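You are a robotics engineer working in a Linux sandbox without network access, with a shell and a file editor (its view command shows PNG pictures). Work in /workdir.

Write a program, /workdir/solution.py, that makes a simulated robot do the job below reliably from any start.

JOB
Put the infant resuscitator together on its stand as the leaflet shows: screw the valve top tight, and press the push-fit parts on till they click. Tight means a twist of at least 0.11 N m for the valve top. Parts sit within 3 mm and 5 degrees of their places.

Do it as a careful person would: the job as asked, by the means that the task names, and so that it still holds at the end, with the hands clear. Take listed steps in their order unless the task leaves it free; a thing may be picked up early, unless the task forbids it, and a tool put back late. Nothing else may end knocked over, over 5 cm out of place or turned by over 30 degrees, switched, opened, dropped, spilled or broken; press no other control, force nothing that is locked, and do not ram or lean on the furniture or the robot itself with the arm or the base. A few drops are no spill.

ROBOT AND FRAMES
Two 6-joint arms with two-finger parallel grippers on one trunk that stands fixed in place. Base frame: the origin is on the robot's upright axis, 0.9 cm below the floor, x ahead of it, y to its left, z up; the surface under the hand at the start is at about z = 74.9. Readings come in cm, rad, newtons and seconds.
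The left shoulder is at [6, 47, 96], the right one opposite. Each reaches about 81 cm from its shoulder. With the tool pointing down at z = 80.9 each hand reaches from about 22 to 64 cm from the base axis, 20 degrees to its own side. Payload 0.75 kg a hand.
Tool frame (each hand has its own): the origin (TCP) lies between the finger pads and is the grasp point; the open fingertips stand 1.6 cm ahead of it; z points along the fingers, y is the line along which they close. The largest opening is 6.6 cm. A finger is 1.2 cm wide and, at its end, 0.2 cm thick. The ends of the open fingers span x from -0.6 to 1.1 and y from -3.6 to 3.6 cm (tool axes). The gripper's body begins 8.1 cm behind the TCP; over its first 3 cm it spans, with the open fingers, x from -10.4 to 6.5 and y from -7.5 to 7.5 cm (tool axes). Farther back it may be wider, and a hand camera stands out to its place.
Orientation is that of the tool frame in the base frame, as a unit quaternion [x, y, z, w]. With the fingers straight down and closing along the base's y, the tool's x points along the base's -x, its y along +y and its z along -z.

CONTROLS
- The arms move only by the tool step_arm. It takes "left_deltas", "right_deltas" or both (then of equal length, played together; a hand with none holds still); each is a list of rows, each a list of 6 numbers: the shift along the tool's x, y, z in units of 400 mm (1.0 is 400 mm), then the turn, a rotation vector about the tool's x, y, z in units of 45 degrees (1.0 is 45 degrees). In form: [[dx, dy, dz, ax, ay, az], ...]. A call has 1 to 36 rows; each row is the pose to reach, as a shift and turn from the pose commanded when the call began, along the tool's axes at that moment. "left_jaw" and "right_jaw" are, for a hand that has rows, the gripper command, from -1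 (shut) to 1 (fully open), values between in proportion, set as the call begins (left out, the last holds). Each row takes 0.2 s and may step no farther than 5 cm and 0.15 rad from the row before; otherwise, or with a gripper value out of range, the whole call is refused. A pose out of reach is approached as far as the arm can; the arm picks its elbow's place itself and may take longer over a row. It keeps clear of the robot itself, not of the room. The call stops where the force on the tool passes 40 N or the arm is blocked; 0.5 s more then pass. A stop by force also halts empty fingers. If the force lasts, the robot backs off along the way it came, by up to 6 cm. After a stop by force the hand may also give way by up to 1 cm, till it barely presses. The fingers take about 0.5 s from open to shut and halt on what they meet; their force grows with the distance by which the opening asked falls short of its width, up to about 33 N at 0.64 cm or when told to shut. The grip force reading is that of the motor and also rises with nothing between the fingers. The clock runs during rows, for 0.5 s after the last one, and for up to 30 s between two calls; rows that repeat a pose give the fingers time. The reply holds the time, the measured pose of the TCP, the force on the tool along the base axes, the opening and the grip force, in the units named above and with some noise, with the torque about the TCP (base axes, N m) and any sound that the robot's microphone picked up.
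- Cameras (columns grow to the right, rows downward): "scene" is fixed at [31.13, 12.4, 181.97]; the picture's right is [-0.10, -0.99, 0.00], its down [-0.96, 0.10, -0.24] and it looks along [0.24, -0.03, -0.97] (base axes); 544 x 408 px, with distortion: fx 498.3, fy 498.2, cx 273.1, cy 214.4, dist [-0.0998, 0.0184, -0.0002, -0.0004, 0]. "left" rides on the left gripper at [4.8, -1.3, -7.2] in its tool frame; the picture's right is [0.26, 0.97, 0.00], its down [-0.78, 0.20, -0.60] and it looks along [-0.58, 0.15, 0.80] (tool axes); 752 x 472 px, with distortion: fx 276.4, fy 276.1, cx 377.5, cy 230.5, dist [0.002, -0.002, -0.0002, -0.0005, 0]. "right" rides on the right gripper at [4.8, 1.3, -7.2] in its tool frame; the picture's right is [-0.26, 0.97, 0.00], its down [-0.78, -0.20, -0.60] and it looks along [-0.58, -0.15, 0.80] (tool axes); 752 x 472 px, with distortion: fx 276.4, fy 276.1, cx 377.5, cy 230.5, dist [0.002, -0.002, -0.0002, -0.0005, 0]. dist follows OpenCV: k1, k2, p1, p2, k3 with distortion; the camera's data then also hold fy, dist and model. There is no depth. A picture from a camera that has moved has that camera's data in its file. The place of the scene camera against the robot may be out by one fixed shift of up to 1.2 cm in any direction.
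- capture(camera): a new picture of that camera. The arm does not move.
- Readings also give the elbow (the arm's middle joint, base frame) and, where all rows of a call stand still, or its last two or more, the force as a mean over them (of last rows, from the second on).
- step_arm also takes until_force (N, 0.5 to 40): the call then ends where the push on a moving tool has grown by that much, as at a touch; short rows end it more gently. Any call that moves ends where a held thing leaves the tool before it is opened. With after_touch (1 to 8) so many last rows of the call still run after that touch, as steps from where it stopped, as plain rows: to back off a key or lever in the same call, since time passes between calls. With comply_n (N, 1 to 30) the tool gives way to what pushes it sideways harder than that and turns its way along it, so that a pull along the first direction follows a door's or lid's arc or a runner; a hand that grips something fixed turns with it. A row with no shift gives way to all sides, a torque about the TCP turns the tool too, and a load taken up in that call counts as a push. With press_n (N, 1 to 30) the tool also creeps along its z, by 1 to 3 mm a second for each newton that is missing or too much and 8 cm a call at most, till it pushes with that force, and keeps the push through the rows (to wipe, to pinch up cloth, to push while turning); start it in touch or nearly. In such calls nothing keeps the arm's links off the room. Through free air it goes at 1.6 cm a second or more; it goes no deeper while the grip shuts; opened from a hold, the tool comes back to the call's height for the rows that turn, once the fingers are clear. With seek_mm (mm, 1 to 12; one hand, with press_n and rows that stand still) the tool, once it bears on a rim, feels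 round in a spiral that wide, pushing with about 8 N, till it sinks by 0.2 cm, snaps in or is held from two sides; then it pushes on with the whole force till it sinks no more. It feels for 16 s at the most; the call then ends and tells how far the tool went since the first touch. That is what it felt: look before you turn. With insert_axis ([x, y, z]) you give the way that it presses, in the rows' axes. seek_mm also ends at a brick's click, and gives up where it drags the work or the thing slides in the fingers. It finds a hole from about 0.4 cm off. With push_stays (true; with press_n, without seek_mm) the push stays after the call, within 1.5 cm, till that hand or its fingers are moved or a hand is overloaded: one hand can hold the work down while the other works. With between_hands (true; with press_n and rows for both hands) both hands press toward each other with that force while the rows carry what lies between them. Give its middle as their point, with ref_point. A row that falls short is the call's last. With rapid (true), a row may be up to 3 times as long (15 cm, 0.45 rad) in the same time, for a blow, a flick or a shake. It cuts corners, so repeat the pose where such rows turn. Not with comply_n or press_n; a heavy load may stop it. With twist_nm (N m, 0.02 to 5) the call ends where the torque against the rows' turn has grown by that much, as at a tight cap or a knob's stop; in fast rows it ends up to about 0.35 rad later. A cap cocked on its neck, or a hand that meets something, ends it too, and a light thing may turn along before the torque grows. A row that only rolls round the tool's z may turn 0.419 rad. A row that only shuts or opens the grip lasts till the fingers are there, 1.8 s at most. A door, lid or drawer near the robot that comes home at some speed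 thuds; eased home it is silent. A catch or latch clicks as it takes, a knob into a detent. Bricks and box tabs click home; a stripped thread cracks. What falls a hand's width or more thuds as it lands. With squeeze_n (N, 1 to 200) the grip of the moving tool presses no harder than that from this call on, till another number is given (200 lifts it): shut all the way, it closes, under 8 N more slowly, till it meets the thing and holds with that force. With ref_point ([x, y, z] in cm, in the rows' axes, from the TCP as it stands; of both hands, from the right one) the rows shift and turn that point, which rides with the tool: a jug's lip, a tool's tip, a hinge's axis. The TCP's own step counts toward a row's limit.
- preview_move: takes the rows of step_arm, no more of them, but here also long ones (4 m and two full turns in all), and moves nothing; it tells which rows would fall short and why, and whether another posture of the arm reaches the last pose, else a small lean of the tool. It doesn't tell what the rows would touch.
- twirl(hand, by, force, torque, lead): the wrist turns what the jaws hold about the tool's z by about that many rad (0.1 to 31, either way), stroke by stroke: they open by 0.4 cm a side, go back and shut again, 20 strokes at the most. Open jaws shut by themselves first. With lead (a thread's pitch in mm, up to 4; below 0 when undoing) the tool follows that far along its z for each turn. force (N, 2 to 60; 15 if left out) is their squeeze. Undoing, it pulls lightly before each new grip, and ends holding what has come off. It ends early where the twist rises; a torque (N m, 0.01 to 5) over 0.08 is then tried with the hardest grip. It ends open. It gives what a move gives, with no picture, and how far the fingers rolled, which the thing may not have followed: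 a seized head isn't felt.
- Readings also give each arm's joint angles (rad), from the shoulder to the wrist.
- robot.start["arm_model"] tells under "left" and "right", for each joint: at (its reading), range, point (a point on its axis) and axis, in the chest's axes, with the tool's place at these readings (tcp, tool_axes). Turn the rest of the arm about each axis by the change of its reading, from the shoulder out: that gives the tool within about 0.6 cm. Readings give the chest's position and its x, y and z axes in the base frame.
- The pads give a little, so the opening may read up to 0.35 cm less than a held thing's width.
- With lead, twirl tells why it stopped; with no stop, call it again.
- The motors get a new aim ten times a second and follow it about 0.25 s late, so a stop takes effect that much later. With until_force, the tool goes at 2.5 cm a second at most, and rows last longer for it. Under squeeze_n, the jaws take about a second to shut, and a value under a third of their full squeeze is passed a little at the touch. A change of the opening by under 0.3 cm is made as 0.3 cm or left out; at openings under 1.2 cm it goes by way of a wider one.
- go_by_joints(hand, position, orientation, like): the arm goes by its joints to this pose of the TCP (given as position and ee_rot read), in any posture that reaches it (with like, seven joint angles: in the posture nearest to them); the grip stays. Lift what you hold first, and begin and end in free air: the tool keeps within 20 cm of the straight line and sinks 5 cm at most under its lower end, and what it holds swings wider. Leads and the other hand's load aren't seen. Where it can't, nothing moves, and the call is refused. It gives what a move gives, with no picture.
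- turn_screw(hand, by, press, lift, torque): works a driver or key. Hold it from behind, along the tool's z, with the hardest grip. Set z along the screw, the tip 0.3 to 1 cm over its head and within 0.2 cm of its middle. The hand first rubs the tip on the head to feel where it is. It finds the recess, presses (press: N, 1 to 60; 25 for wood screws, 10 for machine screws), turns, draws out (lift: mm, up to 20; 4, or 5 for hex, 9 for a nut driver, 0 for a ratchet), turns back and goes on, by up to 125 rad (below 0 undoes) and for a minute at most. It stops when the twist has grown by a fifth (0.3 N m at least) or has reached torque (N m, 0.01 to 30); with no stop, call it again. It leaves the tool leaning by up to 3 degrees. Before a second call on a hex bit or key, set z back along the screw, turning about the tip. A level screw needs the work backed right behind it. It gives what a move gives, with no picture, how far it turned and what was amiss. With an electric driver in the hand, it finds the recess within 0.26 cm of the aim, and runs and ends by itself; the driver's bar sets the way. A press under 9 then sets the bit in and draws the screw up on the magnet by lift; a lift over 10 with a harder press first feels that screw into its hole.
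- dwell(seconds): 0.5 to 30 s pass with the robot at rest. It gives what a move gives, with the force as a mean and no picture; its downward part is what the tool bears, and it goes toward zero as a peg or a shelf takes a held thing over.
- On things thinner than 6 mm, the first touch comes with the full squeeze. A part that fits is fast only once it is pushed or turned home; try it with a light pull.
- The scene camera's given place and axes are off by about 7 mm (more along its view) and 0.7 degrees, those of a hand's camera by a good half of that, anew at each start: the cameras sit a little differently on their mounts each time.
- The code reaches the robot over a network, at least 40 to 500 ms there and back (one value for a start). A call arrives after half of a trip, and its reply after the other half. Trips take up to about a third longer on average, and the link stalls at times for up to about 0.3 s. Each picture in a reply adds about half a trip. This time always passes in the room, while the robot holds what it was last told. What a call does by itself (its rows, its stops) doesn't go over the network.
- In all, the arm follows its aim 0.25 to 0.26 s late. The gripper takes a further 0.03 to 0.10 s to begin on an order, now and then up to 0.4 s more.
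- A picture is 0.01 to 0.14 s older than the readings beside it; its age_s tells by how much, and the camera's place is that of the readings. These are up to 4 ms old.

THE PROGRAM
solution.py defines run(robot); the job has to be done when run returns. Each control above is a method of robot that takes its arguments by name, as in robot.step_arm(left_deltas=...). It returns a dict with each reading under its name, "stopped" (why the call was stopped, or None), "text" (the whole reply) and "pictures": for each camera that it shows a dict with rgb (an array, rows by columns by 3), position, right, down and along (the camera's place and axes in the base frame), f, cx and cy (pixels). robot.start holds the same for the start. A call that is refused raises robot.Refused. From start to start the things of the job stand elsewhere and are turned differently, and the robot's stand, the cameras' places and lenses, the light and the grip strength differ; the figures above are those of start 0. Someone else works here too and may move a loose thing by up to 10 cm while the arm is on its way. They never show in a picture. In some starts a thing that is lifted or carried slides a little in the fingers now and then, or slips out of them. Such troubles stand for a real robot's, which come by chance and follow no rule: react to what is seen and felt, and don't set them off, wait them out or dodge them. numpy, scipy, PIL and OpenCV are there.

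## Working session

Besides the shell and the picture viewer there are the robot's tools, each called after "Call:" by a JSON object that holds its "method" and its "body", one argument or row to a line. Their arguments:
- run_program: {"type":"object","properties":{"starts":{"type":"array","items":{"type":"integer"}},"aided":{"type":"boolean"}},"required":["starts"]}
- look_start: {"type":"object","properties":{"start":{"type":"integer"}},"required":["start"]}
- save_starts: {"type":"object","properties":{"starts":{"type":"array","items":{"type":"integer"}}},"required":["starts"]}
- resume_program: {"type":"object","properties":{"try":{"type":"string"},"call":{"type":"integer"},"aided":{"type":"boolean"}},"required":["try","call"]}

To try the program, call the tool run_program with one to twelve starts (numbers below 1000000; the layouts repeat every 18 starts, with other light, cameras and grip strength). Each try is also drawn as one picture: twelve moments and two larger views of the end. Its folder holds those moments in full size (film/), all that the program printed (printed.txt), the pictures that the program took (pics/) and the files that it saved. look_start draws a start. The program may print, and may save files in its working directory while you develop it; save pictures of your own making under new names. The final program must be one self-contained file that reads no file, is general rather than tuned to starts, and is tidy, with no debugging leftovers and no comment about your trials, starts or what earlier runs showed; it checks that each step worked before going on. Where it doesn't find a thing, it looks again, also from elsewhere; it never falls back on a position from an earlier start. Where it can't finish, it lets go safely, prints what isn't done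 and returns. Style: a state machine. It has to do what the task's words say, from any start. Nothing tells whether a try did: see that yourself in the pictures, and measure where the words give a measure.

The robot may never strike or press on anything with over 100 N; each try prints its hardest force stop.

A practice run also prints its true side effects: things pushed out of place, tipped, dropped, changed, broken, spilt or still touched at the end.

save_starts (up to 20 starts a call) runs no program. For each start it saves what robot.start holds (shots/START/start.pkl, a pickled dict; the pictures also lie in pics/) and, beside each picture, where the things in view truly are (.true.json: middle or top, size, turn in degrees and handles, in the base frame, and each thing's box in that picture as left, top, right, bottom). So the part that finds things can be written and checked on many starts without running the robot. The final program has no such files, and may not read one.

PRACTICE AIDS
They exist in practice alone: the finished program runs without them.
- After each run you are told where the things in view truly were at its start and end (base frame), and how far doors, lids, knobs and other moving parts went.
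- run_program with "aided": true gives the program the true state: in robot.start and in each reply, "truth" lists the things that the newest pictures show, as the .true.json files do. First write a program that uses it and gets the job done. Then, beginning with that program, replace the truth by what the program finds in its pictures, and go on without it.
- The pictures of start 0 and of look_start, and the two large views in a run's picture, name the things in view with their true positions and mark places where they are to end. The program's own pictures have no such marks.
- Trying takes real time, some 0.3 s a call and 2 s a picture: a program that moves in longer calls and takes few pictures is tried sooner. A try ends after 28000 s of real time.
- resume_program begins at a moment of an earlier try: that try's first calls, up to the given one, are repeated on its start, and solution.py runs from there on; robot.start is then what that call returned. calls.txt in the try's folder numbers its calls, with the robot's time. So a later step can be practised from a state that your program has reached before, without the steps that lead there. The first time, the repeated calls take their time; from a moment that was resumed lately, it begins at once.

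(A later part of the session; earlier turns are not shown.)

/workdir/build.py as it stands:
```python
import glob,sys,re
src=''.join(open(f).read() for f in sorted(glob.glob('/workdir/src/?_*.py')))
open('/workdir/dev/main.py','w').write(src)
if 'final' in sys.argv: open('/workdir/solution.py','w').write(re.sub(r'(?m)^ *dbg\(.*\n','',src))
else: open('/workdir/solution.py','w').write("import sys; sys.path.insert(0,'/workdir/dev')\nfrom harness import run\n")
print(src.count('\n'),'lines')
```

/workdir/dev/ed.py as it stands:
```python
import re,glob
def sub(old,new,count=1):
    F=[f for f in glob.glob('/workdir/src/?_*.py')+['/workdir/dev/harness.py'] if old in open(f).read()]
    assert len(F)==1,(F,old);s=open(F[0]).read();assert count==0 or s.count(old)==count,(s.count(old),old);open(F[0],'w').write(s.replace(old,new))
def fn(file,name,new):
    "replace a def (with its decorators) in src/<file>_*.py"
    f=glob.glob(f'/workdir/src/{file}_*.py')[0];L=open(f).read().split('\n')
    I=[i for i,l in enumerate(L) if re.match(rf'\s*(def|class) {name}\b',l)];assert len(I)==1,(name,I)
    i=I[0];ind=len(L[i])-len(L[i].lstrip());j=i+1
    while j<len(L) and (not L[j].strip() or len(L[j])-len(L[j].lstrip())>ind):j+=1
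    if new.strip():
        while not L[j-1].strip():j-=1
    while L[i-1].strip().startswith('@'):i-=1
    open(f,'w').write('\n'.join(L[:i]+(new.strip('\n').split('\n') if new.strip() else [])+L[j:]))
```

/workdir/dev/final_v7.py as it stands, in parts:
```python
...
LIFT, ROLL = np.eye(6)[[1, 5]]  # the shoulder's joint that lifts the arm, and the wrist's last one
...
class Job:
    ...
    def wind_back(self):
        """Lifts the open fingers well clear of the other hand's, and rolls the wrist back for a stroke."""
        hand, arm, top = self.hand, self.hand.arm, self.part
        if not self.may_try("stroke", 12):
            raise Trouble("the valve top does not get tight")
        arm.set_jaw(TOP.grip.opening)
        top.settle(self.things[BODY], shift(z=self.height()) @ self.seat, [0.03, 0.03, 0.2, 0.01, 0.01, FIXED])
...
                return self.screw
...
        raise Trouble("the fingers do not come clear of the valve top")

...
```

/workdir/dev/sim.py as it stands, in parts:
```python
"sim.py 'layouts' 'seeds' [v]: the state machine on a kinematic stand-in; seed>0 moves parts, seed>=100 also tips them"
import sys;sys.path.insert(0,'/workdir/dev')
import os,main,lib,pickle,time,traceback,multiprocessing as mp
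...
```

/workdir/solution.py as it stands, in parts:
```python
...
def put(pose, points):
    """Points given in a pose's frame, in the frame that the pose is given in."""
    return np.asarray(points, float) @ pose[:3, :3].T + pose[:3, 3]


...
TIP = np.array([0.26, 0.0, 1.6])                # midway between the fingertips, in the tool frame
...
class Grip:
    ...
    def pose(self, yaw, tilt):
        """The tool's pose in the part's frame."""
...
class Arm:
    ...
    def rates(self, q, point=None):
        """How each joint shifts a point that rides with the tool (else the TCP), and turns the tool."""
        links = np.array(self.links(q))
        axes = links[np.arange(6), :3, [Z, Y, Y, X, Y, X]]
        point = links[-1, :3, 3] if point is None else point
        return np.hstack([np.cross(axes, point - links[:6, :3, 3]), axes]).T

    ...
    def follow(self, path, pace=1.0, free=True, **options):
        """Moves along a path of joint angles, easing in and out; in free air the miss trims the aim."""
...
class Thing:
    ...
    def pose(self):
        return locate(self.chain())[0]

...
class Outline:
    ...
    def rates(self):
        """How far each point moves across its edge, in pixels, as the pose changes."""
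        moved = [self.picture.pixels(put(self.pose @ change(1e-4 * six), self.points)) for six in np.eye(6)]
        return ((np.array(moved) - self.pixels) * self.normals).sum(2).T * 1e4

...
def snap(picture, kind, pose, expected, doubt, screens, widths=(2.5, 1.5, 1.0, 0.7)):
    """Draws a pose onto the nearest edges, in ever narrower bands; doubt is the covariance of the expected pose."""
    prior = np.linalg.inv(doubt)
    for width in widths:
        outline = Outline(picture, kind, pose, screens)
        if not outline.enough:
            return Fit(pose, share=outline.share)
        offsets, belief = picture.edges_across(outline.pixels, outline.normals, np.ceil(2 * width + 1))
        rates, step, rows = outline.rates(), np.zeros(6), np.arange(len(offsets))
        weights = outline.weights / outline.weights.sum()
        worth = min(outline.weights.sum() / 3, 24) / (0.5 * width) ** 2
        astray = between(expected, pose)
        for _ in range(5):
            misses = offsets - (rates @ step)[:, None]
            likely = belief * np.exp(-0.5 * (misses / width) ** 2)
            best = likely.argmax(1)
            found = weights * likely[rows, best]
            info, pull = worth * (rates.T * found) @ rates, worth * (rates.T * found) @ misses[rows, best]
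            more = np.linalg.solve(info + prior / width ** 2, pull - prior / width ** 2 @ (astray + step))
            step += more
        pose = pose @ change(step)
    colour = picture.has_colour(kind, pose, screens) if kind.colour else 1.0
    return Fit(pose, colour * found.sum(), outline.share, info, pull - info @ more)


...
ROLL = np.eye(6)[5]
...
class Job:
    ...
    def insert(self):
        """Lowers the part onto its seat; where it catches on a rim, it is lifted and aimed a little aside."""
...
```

```bash
cd /workdir && python - <<'E'
import cv2,numpy as np
I=[]
for n in('495_left','496_right','502_left','503_right'):
    im=cv2.imread(f'runs/062_start281/pics/{n}.png')[::-1,::-1][90:400,176:576];im=cv2.resize((255*(im/255)**.6).astype(np.uint8),None,fx=1.2,fy=1.2);cv2.putText(im,n,(2,14),0,.5,(0,0,255),1);I.append(im)
cv2.imwrite('view/p281.png',np.vstack([np.hstack(I[:2]),np.hstack(I[2:])]))
E
cat > /tmp/e.py <<'E'
import sys;sys.path.insert(0,'/workdir/dev')
from ed import *
sub('''        for _ in range(5):
            lacking = top.pose[2, 3] + 1.8 - put(hand.pose, TIP)[2]
            if lacking < 0.35:
                arm.follow([arm.q * (1 - ROLL) - 2.75 * ROLL])
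                return self.screw
            arm.follow([arm.q + LIFT * lacking / (arm.rates(arm.q)[2] @ LIFT)], 0.2)
''','''        for _ in range(8):
            lacking = top.pose[2, 3] + 2.2 - put(hand.pose, TIP)[2]
            lifted = arm.q + LIFT * lacking / (arm.rates(arm.q)[2] @ LIFT)
            if lacking < 0.6:
                arm.follow([lifted * (1 - ROLL) - 2.75 * ROLL])
                return self.screw
            arm.follow([lifted], 0.2)
''')
E
python /tmp/e.py && python build.py final && python /tmp/lint.py; awk 'length>120' solution.py; cp solution.py dev/final_v7.py; cp dev/final_v6.py solution.py; diff dev/final_v6.py dev/final_v7.py; cd dev; OMP_NUM_THREADS=1 python sim.py '[11]' '[0]' v | grep -A22 "^hold_body" | cut -c1-150; OMP_NUM_THREADS=1 python sim.py '[0,7,13,6]' '[0]'
```

```text
2615 lines
unused local carry {'effects'}
undefined set()
unused global []
unused attr set()
1776c1776
< ROLL = np.eye(6)[5]
---
> LIFT, ROLL = np.eye(6)[[1, 5]]  # the shoulder's joint that lifts the arm, and the wrist's last one
1796c1796
<       the valve top:      steady > hold_body > screw > let_go > release > check
---
>       the valve top:      steady > hold_body > wind_back > screw (these two again till tight) > let_go > release > check
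2473c2473
<         return self.screw
---
>         return self.wind_back
2479,2480c2479,2480
<     def screw(self):
<         """One stroke of the wrist, or less if the twist shows that the valve top is tight."""
---
>     def wind_back(self):
>         """Lifts the open fingers well clear of the other hand's, and rolls the wrist back for a stroke."""
2486,2487c2486,2497
<         q = hand.as_read(arm.ik(raised(hand.pose, 0.4), hand.q))
<         arm.follow([q, q * (1 - ROLL) - 2.75 * ROLL])
---
>         for _ in range(8):
>             lacking = top.pose[2, 3] + 2.2 - put(hand.pose, TIP)[2]
>             lifted = arm.q + LIFT * lacking / (arm.rates(arm.q)[2] @ LIFT)
>             if lacking < 0.6:
>                 arm.follow([lifted * (1 - ROLL) - 2.75 * ROLL])
>                 return self.screw
>             arm.follow([lifted], 0.2)
>         raise Trouble("the fingers do not come clear of the valve top")
> 
>     def screw(self):
>         """One stroke of the wrist, or less if the twist shows that the valve top is tight."""
>         hand, arm = self.hand, self.hand.arm
2492c2502
<             return self.screw
---
>             return self.wind_back
2505c2515
<         return self.screw
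---
>         return self.wind_back
hold_body valve top right [ 0.84  0.54  1.14  0.01  1.3  -0.03]
wind_back valve top right [ 0.84  0.54  1.14  0.01  1.3  -0.03]
    dbg lift 1.6608093541174043 2.2211445967167265
screw valve top right [ 0.84  0.51  1.14  0.01  1.3  -2.75]
    dbg wound [0.16 0.19 2.27]
    dbg stroke [ 0.  0. -0.] 8.537736462515939e-07  
wind_back valve top right [ 0.84  0.7   0.86 -0.    1.59  2.65]
    dbg lift 1.864453943660621 2.2141859568697555
screw valve top right [ 0.84  0.66  0.86 -0.    1.59 -2.75]
    dbg wound [0.02 0.02 2.21]
    dbg stroke [-0.  0. -0.] 0.0  
    dbg tight 0.3 0.3 -5.400124791776761e-13
let_go valve top right [ 0.84  0.7   0.87 -0.    1.58 -2.45]
release valve top right [ 0.84  0.7   0.87 -0.    1.58 -2.45]
check valve top right [ 0.84  0.72  0.67 -0.    1.75 -2.45]
    dbg CHECK valve top True True [-0.  0. -0.] 5.77166140412315e-05 4.248064228544475e-12 
approach membrane ring right [ 0.84  0.72  0.67 -0.    1.75 -2.45]
pick membrane ring right [0.18 0.4  1.83 0.   0.94 0.03]
    dbg hold right 1.2429580712900803 14.999999999999998 6.427884942340913e-05 [ 0.12  0.53  1.88 -0.02  0.46  0.04]
carry membrane ring right [ 0.12  0.41  1.87 -0.01  0.6   0.04]
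align membrane ring right [ 0.82  0.46  1.07 -0.01  1.36  0.03]
insert membrane ring right [ 0.82  0.46  1.1  -0.01  1.33  0.03]
    dbg lower 0 [-0.   -0.    3.88] 0.28 -0.2
(0, 0) [41.  5.] way(0.8, 0):hold_body p:rter
(7, 0) [38.  3.] way(0.8, 0):hold_body p:iter
(6, 0) [44. -8.] p:body
cpu 22.983772655999996
```

View /workdir/view/p281.png

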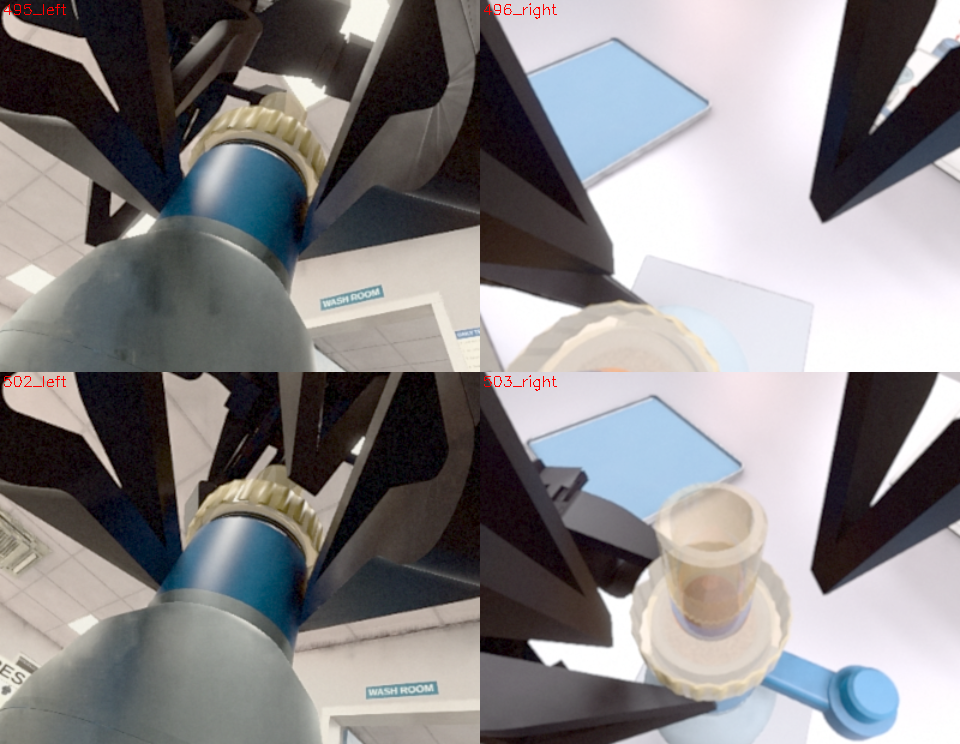

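```bash
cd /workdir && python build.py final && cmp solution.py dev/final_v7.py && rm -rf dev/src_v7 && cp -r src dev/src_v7
```

```text
2615 lines
```

Call:
{"method": "run_program", "body": {
  "starts": [288,289,290,291,292,293,294,295,296,297,298,299]
}}

```text
start 288: the program ran to its end; ended at 1642 s after 826 calls; force stops 0; side effects: none; picture: runs/063_start288/film.png
truly, at the start (base frame, cm): resuscitator stand middle [56.5, 13.4, 76.7], turned 157.0 degrees; intake housing middle [38.7, 34.9, 78.7], turned -80.0 degrees; intake disc middle [60.5, 39.0, 75.5], turned 126.0 degrees; lip valve middle [39.9, -12.5, 76.2], turned -172.0 degrees; membrane ring middle [47.8, -31.4, 76.2], turned -90.0 degrees; resuscitator bag middle [37.9, 45.5, 78.8], turned 86.0 degrees; valve body middle [47.6, 38.5, 77.7], turned 79.0 degrees; valve top middle [46.7, -25.3, 78.2], turned 77.0 degrees; exhaust diverter middle [58.2, -21.0, 76.5], turned 48.0 degrees; face mask middle [58.2, -31.5, 77.7], turned 135.0 degrees; pressure limiter middle [45.7, -8.0, 75.9], turned 83.0 degrees; valve parts tray middle [53.3, -24.2, 75.6], turned -90.0 degrees
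truly, at the end (base frame, cm): resuscitator stand middle [40.7, 4.3, 76.7], turned 151.0 degrees; lip valve middle [40.6, 4.3, 96.2], turned -104.0 degrees; resuscitator bag middle [40.6, 4.3, 86.2], turned 129.0 degrees; valve body middle [39.7, 2.5, 93.5], turned -118.0 degrees; valve top middle [40.6, 4.3, 97.0], turned 167.0 degrees; exhaust diverter middle [40.9, 4.8, 96.8], turned -118.0 degrees; face mask middle [40.6, 4.3, 99.6], turned 133.0 degrees; pressure limiter middle [38.3, -0.1, 95.5], turned -121.0 degrees; bag parts tray middle [43.1, 41.3, 75.6], turned -80.0 degrees; valve parts tray middle [53.3, -24.2, 75.6], turned -90.0 degrees
The resuscitator is put together.

start 289: the program ran to its end; ended at 1930 s after 849 calls; force stops 0; side effects: none; picture: runs/063_start289/film.png
truly, at the start (base frame, cm): resuscitator stand middle [40.6, -13.4, 75.9], turned -179.0 degrees; intake housing middle [56.3, 30.0, 77.1], turned 6.0 degrees; intake disc middle [38.0, 28.2, 74.7], turned 171.0 degrees; lip valve middle [31.2, -27.8, 75.3], turned 14.0 degrees; membrane ring middle [30.1, -33.9, 74.6], turned -45.0 degrees; resuscitator bag middle [56.2, 17.0, 78.0], turned 171.0 degrees; valve body middle [48.4, 12.8, 76.9], turned 106.0 degrees; valve top middle [38.5, -42.7, 77.4], turned 137.0 degrees; exhaust diverter middle [47.2, -36.1, 75.7], turned -142.0 degrees; face mask middle [46.9, -55.2, 76.9], turned 92.0 degrees; pressure limiter middle [39.7, -49.1, 75.9], turned 27.0 degrees; bag parts tray middle [50.1, 11.3, 74.8], turned -85.0 degrees; valve parts tray middle [41.9, -44.3, 74.8], turned -101.0 degrees
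truly, at the end (base frame, cm): resuscitator stand middle [35.0, -11.8, 75.9], turned -157.0 degrees; intake housing middle [35.0, -11.8, 78.4], turned 25.0 degrees; resuscitator bag middle [35.0, -11.8, 85.4], turned 155.0 degrees; valve body middle [35.8, -13.7, 92.7], turned -67.0 degrees; valve top middle [35.0, -11.8, 96.2], turned 177.0 degrees; exhaust diverter middle [34.8, -11.3, 96.0], turned -68.0 degrees; face mask middle [35.0, -11.9, 98.8], turned 159.0 degrees; pressure limiter middle [36.9, -16.4, 94.7], turned -139.0 degrees; valve parts tray middle [41.9, -44.3, 74.8], turned -101.0 degrees; resuscitator leaflet middle [71.6, -37.2, 87.3], turned -91.0 degrees
calibrate: the stand is no longer where it was
The resuscitator is put together.

start 290: the program ran to its end; ended at 1985 s after 956 calls; force stops 0; side effects: none; picture: runs/063_start290/film.png
truly, at the start (base frame, cm): resuscitator stand middle [53.7, -9.6, 76.8], turned 77.0 degrees; intake housing middle [45.1, 15.9, 78.8], turned -129.0 degrees; intake disc middle [46.1, 22.7, 76.4], turned 18.0 degrees; lip valve middle [34.8, -27.3, 76.2], turned 145.0 degrees; membrane ring middle [43.0, -56.8, 75.5], turned 124.0 degrees; resuscitator bag middle [61.7, 24.9, 79.0], turned 163.0 degrees; valve body middle [59.9, 9.9, 77.8], turned 34.0 degrees; valve top middle [38.2, -38.3, 78.3], turned -176.0 degrees; exhaust diverter middle [44.5, -43.4, 76.6], turned 95.0 degrees; face mask middle [28.4, -43.2, 77.0], turned 71.0 degrees; pressure limiter middle [39.4, -50.7, 76.8], turned -73.0 degrees; valve parts tray middle [41.3, -42.4, 75.7], turned -99.0 degrees; resuscitator leaflet middle [67.0, -44.3, 88.2], turned -102.0 degrees; bag parts tray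 middle [53.0, 19.5, 75.7], turned -106.0 degrees
truly, at the end (base frame, cm): resuscitator stand middle [36.9, -2.5, 76.8], turned 84.0 degrees; intake housing middle [36.9, -2.5, 79.3], turned -137.0 degrees; resuscitator bag middle [36.9, -2.5, 86.3], turned 109.0 degrees; valve body middle [36.8, -4.5, 93.6], turned -95.0 degrees; valve top middle [36.9, -2.5, 97.1], turned -45.0 degrees; exhaust diverter middle [37.0, -2.0, 96.9], turned -94.0 degrees; face mask middle [36.9, -2.5, 99.7], turned -14.0 degrees; valve parts tray middle [41.3, -42.4, 75.7], turned -99.0 degrees; resuscitator leaflet middle [67.0, -44.3, 88.2], turned -102.0 degrees; theatre towel middle [47.4, -75.2, 77.2], its own corners [[44.9, -76.7, 75.0], [39.6, -84.3, 78.2], [49.0, -82.9, 78.8], [53.4, -68.8, 75.0]], 19% lying open; bag parts tray middle [53.0, 19.5, 75.7], turned -106.0 degrees
check: the membrane ring did not stay on
The resuscitator is put together.

start 291: the program ran to its end; ended at 1930 s after 870 calls; force stops 0; side effects: none; picture: runs/063_start291/film.png
truly, at the start (base frame, cm): resuscitator stand middle [52.8, -0.8, 74.8], turned 103.0 degrees; intake housing middle [44.5, 35.5, 76.8], turned -169.0 degrees; intake disc middle [48.6, 21.0, 74.4], turned -110.0 degrees; lip valve middle [53.7, -42.4, 74.3], turned -159.0 degrees; membrane ring middle [37.5, -42.6, 74.4], turned 87.0 degrees; resuscitator bag middle [52.4, 33.9, 76.9], turned -173.0 degrees; valve body middle [58.7, 18.0, 75.0], turned 107.0 degrees; valve top middle [37.7, -29.1, 76.3], turned 175.0 degrees; exhaust diverter middle [44.8, -27.8, 74.7], turned -99.0 degrees; face mask middle [36.5, -35.9, 75.8], turned 159.0 degrees; pressure limiter middle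 [53.1, -20.2, 74.1], turned -39.0 degrees; valve parts tray middle [40.5, -33.2, 73.7], turned -99.0 degrees; bag parts tray middle [48.8, 27.3, 73.7], turned -108.0 degrees; resuscitator leaflet middle [71.6, -25.0, 86.3], turned -100.0 degrees
truly, at the end (base frame, cm): resuscitator stand middle [38.2, -2.8, 74.8], turned 105.0 degrees; intake housing middle [38.2, -2.8, 77.3], turned 154.0 degrees; resuscitator bag middle [38.2, -2.8, 84.3], turned 107.0 degrees; valve body middle [38.8, -4.8, 91.6], turned -75.0 degrees; valve top middle [38.3, -2.8, 95.1], turned -64.0 degrees; exhaust diverter middle [38.1, -2.3, 94.9], turned -73.0 degrees; face mask middle [38.3, -2.8, 97.8], turned 93.0 degrees; pressure limiter middle [39.5, -7.7, 93.6], turned -123.0 degrees; valve parts tray middle [40.5, -33.2, 73.7], turned -99.0 degrees; bag parts tray middle [48.8, 27.3, 73.7], turned -108.0 degrees; theatre towel middle [54.5, -65.9, 75.2], its own corners [[52.1, -67.6, 73.1], [47.3, -75.6, 76.2], [56.6, -73.4, 76.8], [59.9, -59.1, 73.1]], 19% lying open
The resuscitator is put together.

start 292: the program ran to its end; ended at 1792 s after 875 calls; force stops 0; side effects: none; picture: runs/063_start292/film.png
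truly, at the start (base frame, cm): resuscitator stand middle [52.1, 1.8, 75.4], turned -72.0 degrees; intake housing middle [54.8, 17.6, 76.6], turned 129.0 degrees; intake disc middle [43.6, 24.9, 75.0], turned 149.0 degrees; lip valve middle [57.5, -17.0, 75.7], turned 177.0 degrees; membrane ring middle [60.7, -21.9, 74.9], turned 107.0 degrees; resuscitator bag middle [38.6, 32.0, 77.5], turned -79.0 degrees; valve body middle [55.4, 37.3, 76.4], turned -8.0 degrees; valve top middle [48.2, -28.4, 76.9], turned -80.0 degrees; exhaust diverter middle [61.6, -35.0, 75.2], turned 6.0 degrees; face mask middle [39.0, -16.7, 75.6], turned -5.0 degrees; pressure limiter middle [66.3, -29.6, 74.6], turned -79.0 degrees; bag parts tray middle [47.8, 31.3, 74.3], turned -67.0 degrees
truly, at the end (base frame, cm): resuscitator stand middle [38.9, -2.5, 75.4], turned -70.0 degrees; lip valve middle [38.8, -2.5, 94.9], turned 161.0 degrees; resuscitator bag middle [38.8, -2.5, 84.9], turned 93.0 degrees; valve body middle [39.5, -4.4, 92.2], turned -70.0 degrees; valve top middle [38.8, -2.5, 95.7], turned -47.0 degrees; exhaust diverter middle [38.6, -2.0, 95.5], turned -70.0 degrees; face mask middle [38.8, -2.5, 98.3], turned -80.0 degrees; pressure limiter middle [40.5, -7.2, 94.2], turned -93.0 degrees; bag parts tray middle [47.8, 31.3, 74.3], turned -67.0 degrees; valve parts tray middle [53.5, -27.4, 74.3], turned -80.0 degrees
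The resuscitator is put together.

start 293: the program ran to its end; ended at 1764 s after 799 calls; force stops 0; side effects: none; picture: runs/063_start293/film.png
truly, at the start (base frame, cm): resuscitator stand middle [50.6, -10.1, 74.8], turned 47.0 degrees; intake housing middle [60.4, 25.3, 76.0], turned 1.0 degrees; intake disc middle [43.6, 20.9, 74.4], turned 97.0 degrees; lip valve middle [52.7, -41.4, 74.3], turned 66.0 degrees; membrane ring middle [26.8, -31.9, 73.6], turned 39.0 degrees; resuscitator bag middle [50.8, 24.4, 80.3], turned -80.0 degrees; valve body middle [55.9, 15.2, 75.8], turned -9.0 degrees; valve top middle [38.4, -24.4, 76.3], turned 109.0 degrees; exhaust diverter middle [44.6, -31.5, 74.7], turned -128.0 degrees; face mask middle [44.0, -50.2, 75.0], turned -117.0 degrees; pressure limiter middle [51.2, -33.6, 74.9], turned -38.0 degrees; bag parts tray middle [46.6, 19.1, 73.7], turned -80.0 degrees; valve parts tray middle [41.8, -33.5, 73.7], turned -103.0 degrees
truly, at the end (base frame, cm): resuscitator stand middle [35.5, -5.3, 74.8], turned 51.0 degrees; resuscitator bag middle [35.5, -5.3, 84.3], turned -119.0 degrees; valve body middle [34.2, -6.9, 91.6], turned -129.0 degrees; valve top middle [35.5, -5.3, 95.1], turned 140.0 degrees; exhaust diverter middle [35.8, -4.9, 94.9], turned -128.0 degrees; face mask middle [35.5, -5.3, 97.8], turned -140.0 degrees; pressure limiter middle [32.3, -9.2, 93.6], turned -132.0 degrees; valve parts tray middle [41.8, -33.5, 73.7], turned -103.0 degrees; theatre towel middle [53.8, -68.5, 75.2], its own corners [[51.5, -70.3, 73.1], [47.0, -78.4, 76.2], [56.1, -76.0, 76.8], [59.1, -61.6, 73.1]], 19% lying open; bag parts tray middle [46.6, 19.1, 73.7], turned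 -80.0 degrees
The resuscitator is put together.

start 294: the program ran to its end; ended at 2154 s after 887 calls; force stops 0; side effects: none; picture: runs/063_start294/film.png
truly, at the start (base frame, cm): resuscitator stand middle [58.3, -12.0, 76.6], turned -53.0 degrees; intake housing middle [53.8, 22.5, 78.6], turned 177.0 degrees; intake disc middle [55.1, 30.0, 76.2], turned -144.0 degrees; lip valve middle [56.6, -31.4, 76.0], turned 40.0 degrees; membrane ring middle [36.1, -39.2, 76.1], turned -24.0 degrees; resuscitator bag middle [71.5, 28.1, 78.7], turned 76.0 degrees; valve body middle [65.9, 18.7, 77.6], turned 86.0 degrees; valve top middle [36.7, -33.5, 78.1], turned -109.0 degrees; exhaust diverter middle [40.7, -26.6, 76.4], turned -33.0 degrees; face mask middle [43.8, -39.3, 77.6], turned 10.0 degrees; pressure limiter middle [50.7, -50.3, 75.8], turned -145.0 degrees; valve parts tray middle [41.8, -35.3, 75.5], turned -109.0 degrees; resuscitator leaflet middle [78.5, -31.6, 88.0], turned -113.0 degrees
truly, at the end (base frame, cm): resuscitator stand middle [42.0, -6.3, 76.6], turned -48.0 degrees; intake housing middle [42.0, -6.4, 79.1], turned 143.0 degrees; resuscitator bag middle [42.0, -6.4, 86.1], turned 137.0 degrees; valve body middle [40.5, -7.7, 93.4], turned -138.0 degrees; valve top middle [42.0, -6.4, 96.9], turned -171.0 degrees; exhaust diverter middle [42.4, -6.0, 96.6], turned -137.0 degrees; face mask middle [42.0, -6.4, 99.5], turned -28.0 degrees; pressure limiter middle [38.3, -9.7, 95.4], turned 153.0 degrees; valve parts tray middle [41.8, -35.3, 75.5], turned -109.0 degrees; theatre towel middle [54.3, -67.3, 77.0], its own corners [[51.8, -68.7, 74.8], [46.4, -76.3, 78.0], [55.8, -75.0, 78.5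], [60.3, -60.9, 74.8]], 19% lying open
The resuscitator is put together.

start 295: the program ran to its end; ended at 1773 s after 802 calls; force stops 0; side effects: none; picture: runs/063_start295/film.png
truly, at the start (base frame, cm): resuscitator stand middle [50.8, 3.3, 75.0], turned -25.0 degrees; intake housing middle [39.9, 26.8, 77.0], turned -101.0 degrees; intake disc middle [28.9, 25.4, 73.8], turned -40.0 degrees; lip valve middle [57.4, -25.8, 75.2], turned 6.0 degrees; membrane ring middle [50.9, -35.2, 74.5], turned -76.0 degrees; resuscitator bag middle [39.0, 35.9, 77.1], turned 145.0 degrees; valve body middle [50.3, 26.6, 76.0], turned -13.0 degrees; valve top middle [49.2, -28.2, 76.5], turned -76.0 degrees; exhaust diverter middle [55.6, -19.3, 74.8], turned -122.0 degrees; face mask middle [43.0, -34.1, 75.2], turned 20.0 degrees; pressure limiter middle [66.2, -21.3, 74.2], turned 113.0 degrees; bag parts tray middle [43.5, 28.6, 73.9], turned -79.0 degrees; valve parts tray middle [54.6, -26.9, 73.9], turned -76.0 degrees
truly, at the end (base frame, cm): resuscitator stand middle [38.1, 2.5, 75.0], turned -28.0 degrees; lip valve middle [38.1, 2.5, 94.4], turned 43.0 degrees; resuscitator bag middle [38.1, 2.5, 84.5], turned 65.0 degrees; valve body middle [37.1, 0.7, 91.8], turned -119.0 degrees; valve top middle [38.1, 2.5, 95.3], turned 8.0 degrees; exhaust diverter middle [38.4, 3.0, 95.1], turned -118.0 degrees; face mask middle [38.1, 2.5, 97.9], turned -27.0 degrees; pressure limiter middle [35.6, -1.9, 93.8], turned -51.0 degrees; bag parts tray middle [43.5, 28.6, 73.9], turned -79.0 degrees; valve parts tray middle [54.6, -26.9, 73.9], turned -76.0 degrees
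The resuscitator is put together.

start 296: the program ran to its end; ended at 1599 s after 798 calls; force stops 0; side effects: none; picture: runs/063_start296/film.png
truly, at the start (base frame, cm): resuscitator stand middle [50.4, 1.2, 76.8], turned 68.0 degrees; intake housing middle [37.2, 42.6, 78.0], turned 44.0 degrees; intake disc middle [61.8, 20.8, 75.6], turned 177.0 degrees; lip valve middle [41.1, -14.7, 76.2], turned -4.0 degrees; membrane ring middle [43.3, -38.1, 76.3], turned -175.0 degrees; resuscitator bag middle [45.4, 31.5, 78.9], turned -9.0 degrees; valve body middle [51.5, 24.6, 77.8], turned -98.0 degrees; valve top middle [44.3, -31.7, 78.3], turned -82.0 degrees; exhaust diverter middle [51.3, -22.4, 76.6], turned 162.0 degrees; face mask middle [55.3, -40.4, 77.8], turned -123.0 degrees; pressure limiter middle [44.6, -21.6, 76.8], turned 145.0 degrees; valve parts tray middle [49.8, -30.9, 75.7], turned -82.0 degrees; resuscitator leaflet middle [75.7, -16.4, 88.3], turned -91.0 degrees; bag parts tray middle [48.3, 30.6, 75.7], turned -98.0 degrees
truly, at the end (base frame, cm): resuscitator stand middle [40.3, 3.9, 76.8], turned 66.0 degrees; intake housing middle [40.3, 3.9, 79.3], turned -112.0 degrees; resuscitator bag middle [40.3, 3.9, 86.3], turned 127.0 degrees; valve top middle [40.3, 3.9, 97.1], turned -129.0 degrees; exhaust diverter middle [40.5, 4.4, 96.9], turned -115.0 degrees; face mask middle [40.3, 3.8, 99.7], turned -136.0 degrees; pressure limiter middle [38.2, -0.7, 95.6], turned -141.0 degrees; bag parts tray middle [48.3, 30.6, 75.7], turned -98.0 degrees; valve parts tray middle [49.8, -30.9, 75.7], turned -82.0 degrees; theatre towel middle [65.0, -59.9, 77.2], its own corners [[62.9, -61.9, 75.0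], [59.3, -70.5, 78.2], [68.1, -67.0, 78.8], [69.4, -52.4, 75.0]], 19% lying open
pick: the intake housing is no longer where it was
The resuscitator is put together.

start 297: the program ran to its end; ended at 1677 s after 820 calls; force stops 0; side effects: none; picture: runs/063_start297/film.png
truly, at the start (base frame, cm): resuscitator stand middle [47.0, -4.0, 75.3], turned -5.0 degrees; intake housing middle [32.3, 28.0, 77.3], turned 20.0 degrees; intake disc middle [47.9, 33.0, 74.9], turned -79.0 degrees; lip valve middle [22.9, -12.2, 74.7], turned -11.0 degrees; membrane ring middle [29.7, -33.5, 74.8], turned 8.0 degrees; resuscitator bag middle [63.8, 14.5, 76.6], turned 156.0 degrees; valve body middle [43.6, 23.0, 76.3], turned -87.0 degrees; valve top middle [30.1, -21.9, 76.8], turned 12.0 degrees; exhaust diverter middle [38.9, -20.2, 75.1], turned -14.0 degrees; face mask middle [38.6, -41.8, 75.5], turned -29.0 degrees; pressure limiter middle [44.8, -34.9, 74.5], turned 136.0 degrees; valve parts tray middle [33.2, -26.9, 74.2], turned -100.0 degrees; bag parts tray middle [42.6, 28.9, 74.2], turned -114.0 degrees; resuscitator leaflet middle [67.0, -25.9, 86.8], turned -96.0 degrees; theatre towel middle [45.0, -60.3, 75.7], its own corners [[42.6, -61.9, 73.5], [37.8, -69.9, 76.7], [47.0, -67.8, 77.3], [50.5, -53.5, 73.5]], 19% lying open
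truly, at the end (base frame, cm): resuscitator stand middle [36.9, -2.9, 75.3], turned 3.0 degrees; intake housing middle [36.9, -2.9, 77.8], turned -91.0 degrees; resuscitator bag middle [36.9, -2.9, 84.8], turned -130.0 degrees; valve body middle [37.0, -4.9, 92.1], turned -87.0 degrees; valve top middle [36.9, -2.9, 95.6], turned -73.0 degrees; exhaust diverter middle [36.8, -2.3, 95.4], turned -86.0 degrees; face mask middle [36.9, -2.9, 98.2], turned -69.0 degrees; pressure limiter middle [37.1, -7.9, 94.1], turned -115.0 degrees; theatre towel middle [45.0, -60.3, 75.7], its own corners [[42.6, -61.9, 73.5], [37.8, -69.9, 76.7], [47.0, -67.8, 77.3], [50.5, -53.5, 73.5]], 19% lying open; bag parts tray middle [42.6, 28.9, 74.2], turned -114.0 degrees; valve parts tray middle [33.2, -26.9, 74.2], turned -100.0 degrees; resuscitator leaflet middle [67.0, -25.9, 86.8], turned -96.0 degrees
The resuscitator is put together.

start 298: the program ran to its end; ended at 1663 s after 780 calls; force stops 0; side effects: none; picture: runs/063_start298/film.png
truly, at the start (base frame, cm): resuscitator stand middle [42.9, 1.9, 76.5], turned 24.0 degrees; intake housing middle [41.5, 31.1, 78.5], turned 84.0 degrees; intake disc middle [40.0, 25.0, 76.1], turned -167.0 degrees; lip valve middle [56.7, -16.4, 76.0], turned 69.0 degrees; membrane ring middle [34.6, -35.6, 76.1], turned -81.0 degrees; resuscitator bag middle [50.7, 24.8, 78.6], turned 32.0 degrees; valve body middle [35.9, 42.5, 76.7], turned 54.0 degrees; valve top middle [30.8, -29.2, 78.0], turned 118.0 degrees; exhaust diverter middle [42.5, -26.7, 76.4], turned -102.0 degrees; face mask middle [45.6, -34.9, 77.5], turned 31.0 degrees; pressure limiter middle [55.6, -28.7, 75.8], turned -179.0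 degrees; valve parts tray middle [38.9, -27.6, 75.4], turned -81.0 degrees; bag parts tray middle [45.9, 28.7, 75.4], turned -103.0 degrees
truly, at the end (base frame, cm): resuscitator stand middle [36.6, 2.4, 76.5], turned 20.0 degrees; lip valve middle [36.5, 2.4, 96.0], turned 99.0 degrees; resuscitator bag middle [36.5, 2.3, 86.1], turned 93.0 degrees; valve body middle [37.3, 0.5, 93.4], turned -69.0 degrees; valve top middle [36.5, 2.3, 96.9], turned 26.0 degrees; exhaust diverter middle [36.3, 2.9, 96.6], turned -68.0 degrees; face mask middle [36.5, 2.3, 99.5], turned -8.0 degrees; pressure limiter middle [38.3, -2.3, 95.4], turned -89.0 degrees; bag parts tray middle [45.9, 28.7, 75.4], turned -103.0 degrees; valve parts tray middle [38.9, -27.6, 75.4], turned -81.0 degrees; theatre towel middle [58.0, -59.5, 77.0], its own corners [[55.8, -61.4, 74.8], [51.8, -69.8, 78.0], [60.8, -66.8, 78.5], [62.8, -52.2, 74.8]], 19% lying open
The resuscitator is put together.

start 299: the program ran to its end; ended at 1865 s after 854 calls; force stops 0; side effects: none; picture: runs/063_start299/film.png
truly, at the start (base frame, cm): resuscitator stand middle [49.6, 2.5, 76.1], turned -154.0 degrees; intake housing middle [55.3, 20.5, 78.1], turned 82.0 degrees; intake disc middle [48.4, 31.1, 75.7], turned -87.0 degrees; lip valve middle [61.3, -25.7, 76.3], turned 179.0 degrees; membrane ring middle [51.0, -40.3, 75.6], turned -172.0 degrees; resuscitator bag middle [55.8, 31.9, 78.2], turned -172.0 degrees; valve body middle [64.4, 20.2, 77.1], turned 7.0 degrees; valve top middle [44.2, -30.2, 77.6], turned -115.0 degrees; exhaust diverter middle [54.7, -25.8, 75.9], turned -119.0 degrees; face mask middle [61.5, -38.1, 77.1], turned -51.0 degrees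; pressure limiter middle [44.1, -23.0, 76.1], turned -161.0 degrees; bag parts tray middle [54.1, 28.6, 75.0], turned -91.0 degrees; valve parts tray middle [52.7, -32.3, 75.0], turned -86.0 degrees
truly, at the end (base frame, cm): resuscitator stand middle [42.3, -4.9, 76.1], turned -150.0 degrees; lip valve middle [42.3, -4.9, 95.5], turned -151.0 degrees; resuscitator bag middle [42.3, -4.9, 85.6], turned 90.0 degrees; valve body middle [40.6, -6.0, 92.9], turned -148.0 degrees; valve top middle [42.3, -4.9, 96.4], turned -32.0 degrees; face mask middle [42.3, -4.9, 99.0], turned -11.0 degrees; pressure limiter middle [38.1, -7.5, 94.9], turned -115.0 degrees; valve parts tray middle [52.8, -32.3, 75.0], turned -86.0 degrees; bag parts tray middle [54.1, 28.6, 75.0], turned -91.0 degrees; theatre towel middle [65.3, -59.4, 76.5], its own corners [[63.1, -61.3, 74.3], [59.2, -69.8, 77.5], [68.2, -66.7, 78.1], [69.9, -52.0, 74.3]], 19% lying open
pick: the left arm was stopped: stopped in row 9 (left hand): the held thing left the tool; the commanded pose is now the measured one
pick: the fingers have no good hold on the valve top
The resuscitator is put together.
```

```bash
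cd /workdir; cmp solution.py dev/final_v7.py && echo same; cat /tmp/last.py; ls runs | tail -15; wc solution.py
```

```text
same
import glob,sys,numpy as np
from PIL import Image, ImageDraw
ims=[]
for s in range(224,236):
    f=sorted(glob.glob(f'runs/052_start{s}/pics/*.png'), key=lambda p:int(p.split('/')[-1].split('_')[0]))[-1]
    im=Image.open(f).convert('RGB').resize((564,354))
    ImageDraw.Draw(im).text((5,5),f'{s} '+f.split('/')[-1],fill=(255,0,0))
    ims.append(im)
sheet=Image.new('RGB',(564*3,354*4))
for i,im in enumerate(ims): sheet.paste(im,(564*(i%3),354*(i//3)))
sheet.save('view/last.png')
061_start284
061_start285
062_start281
063_start288
063_start289
063_start290
063_start291
063_start292
063_start293
063_start294
063_start295
063_start296
063_start297
063_start298
063_start299
  2594  15550 131139 solution.py
```

```bash
cd /workdir; sed -i 's/range(224,236)/range(288,300)/; s#runs/052_start#runs/063_start#' /tmp/last.py && python3 /tmp/last.py && python3 -m py_compile solution.py && echo ok
```

```text
ok
```

View /workdir/view/last.png

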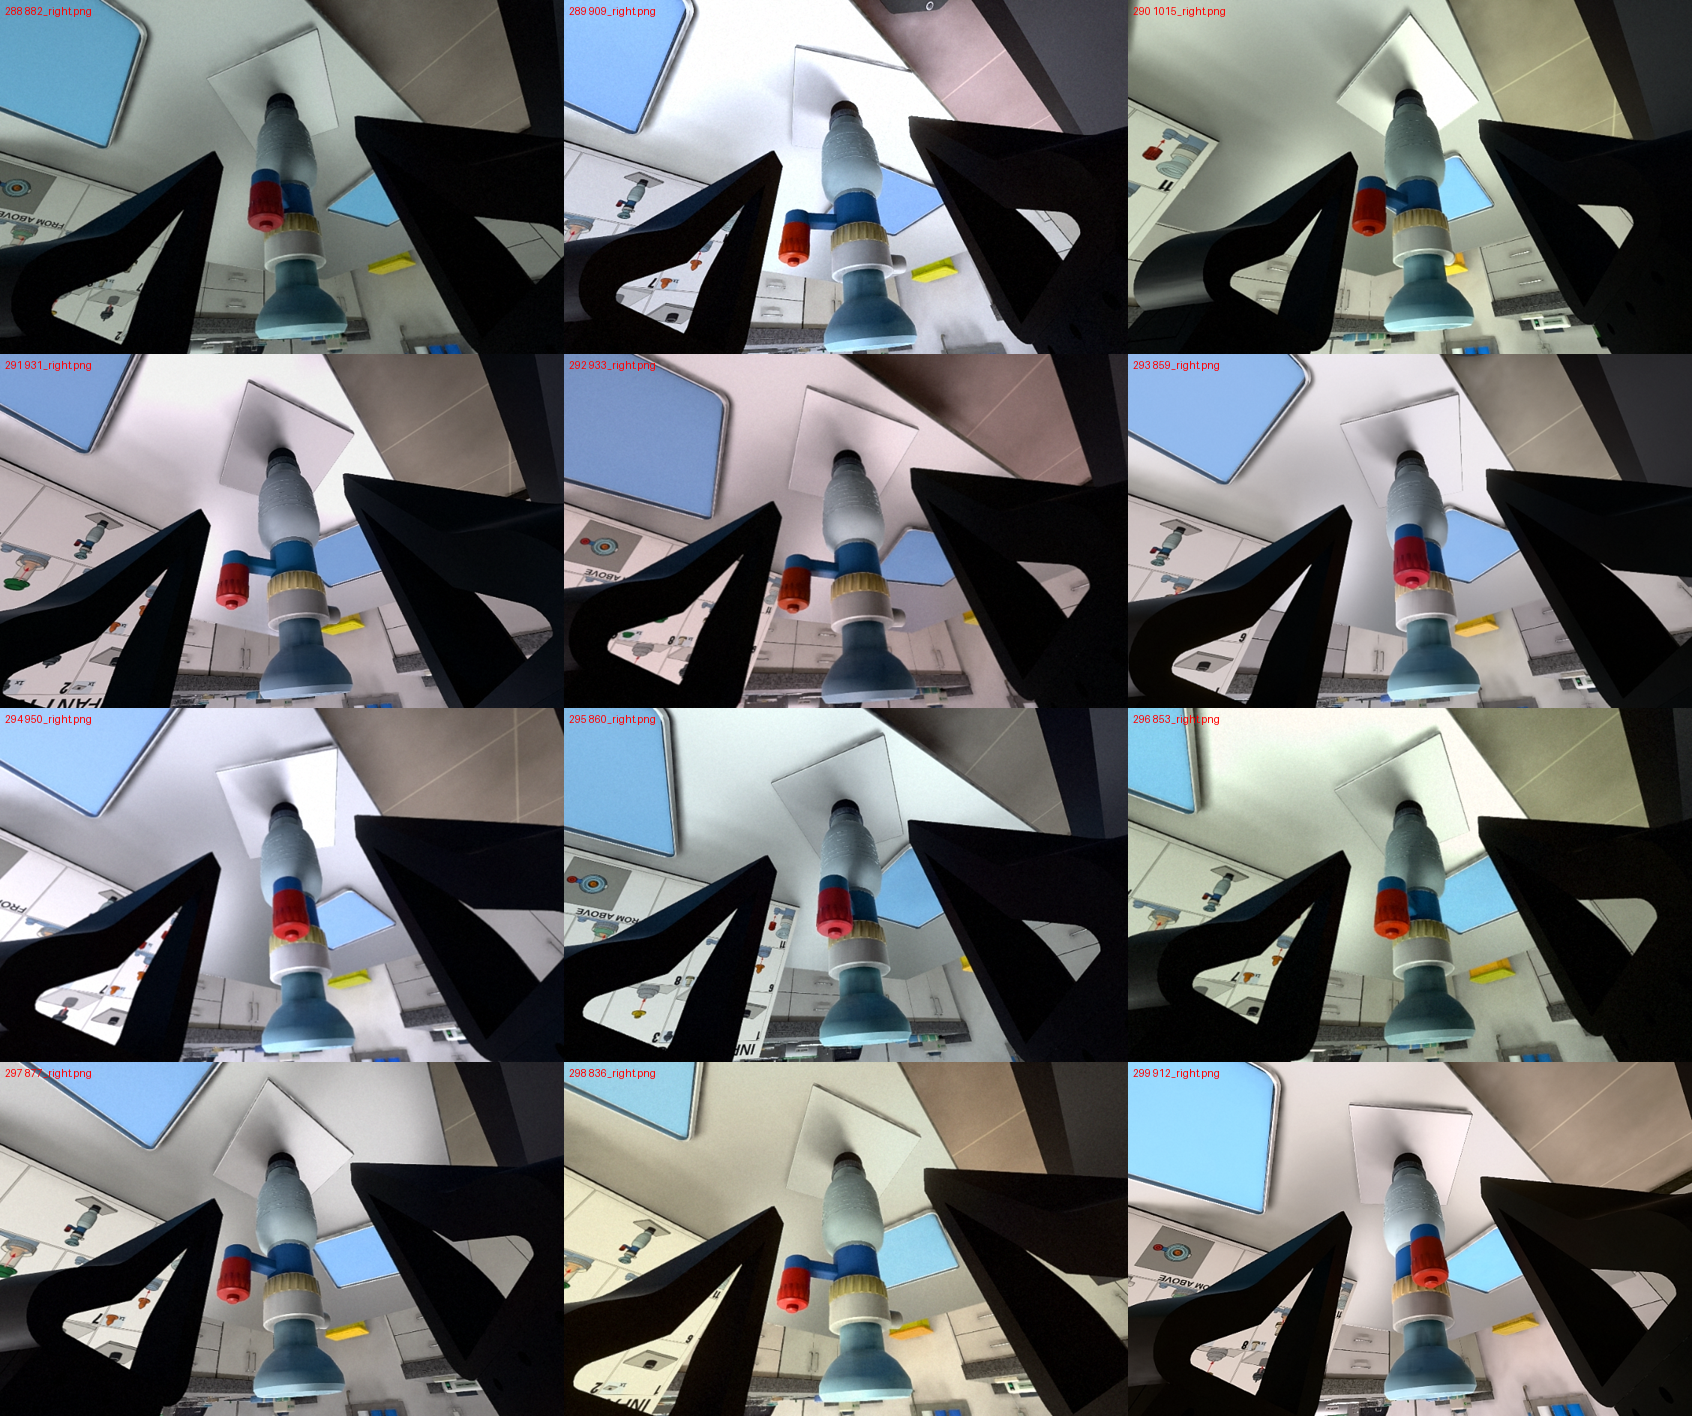

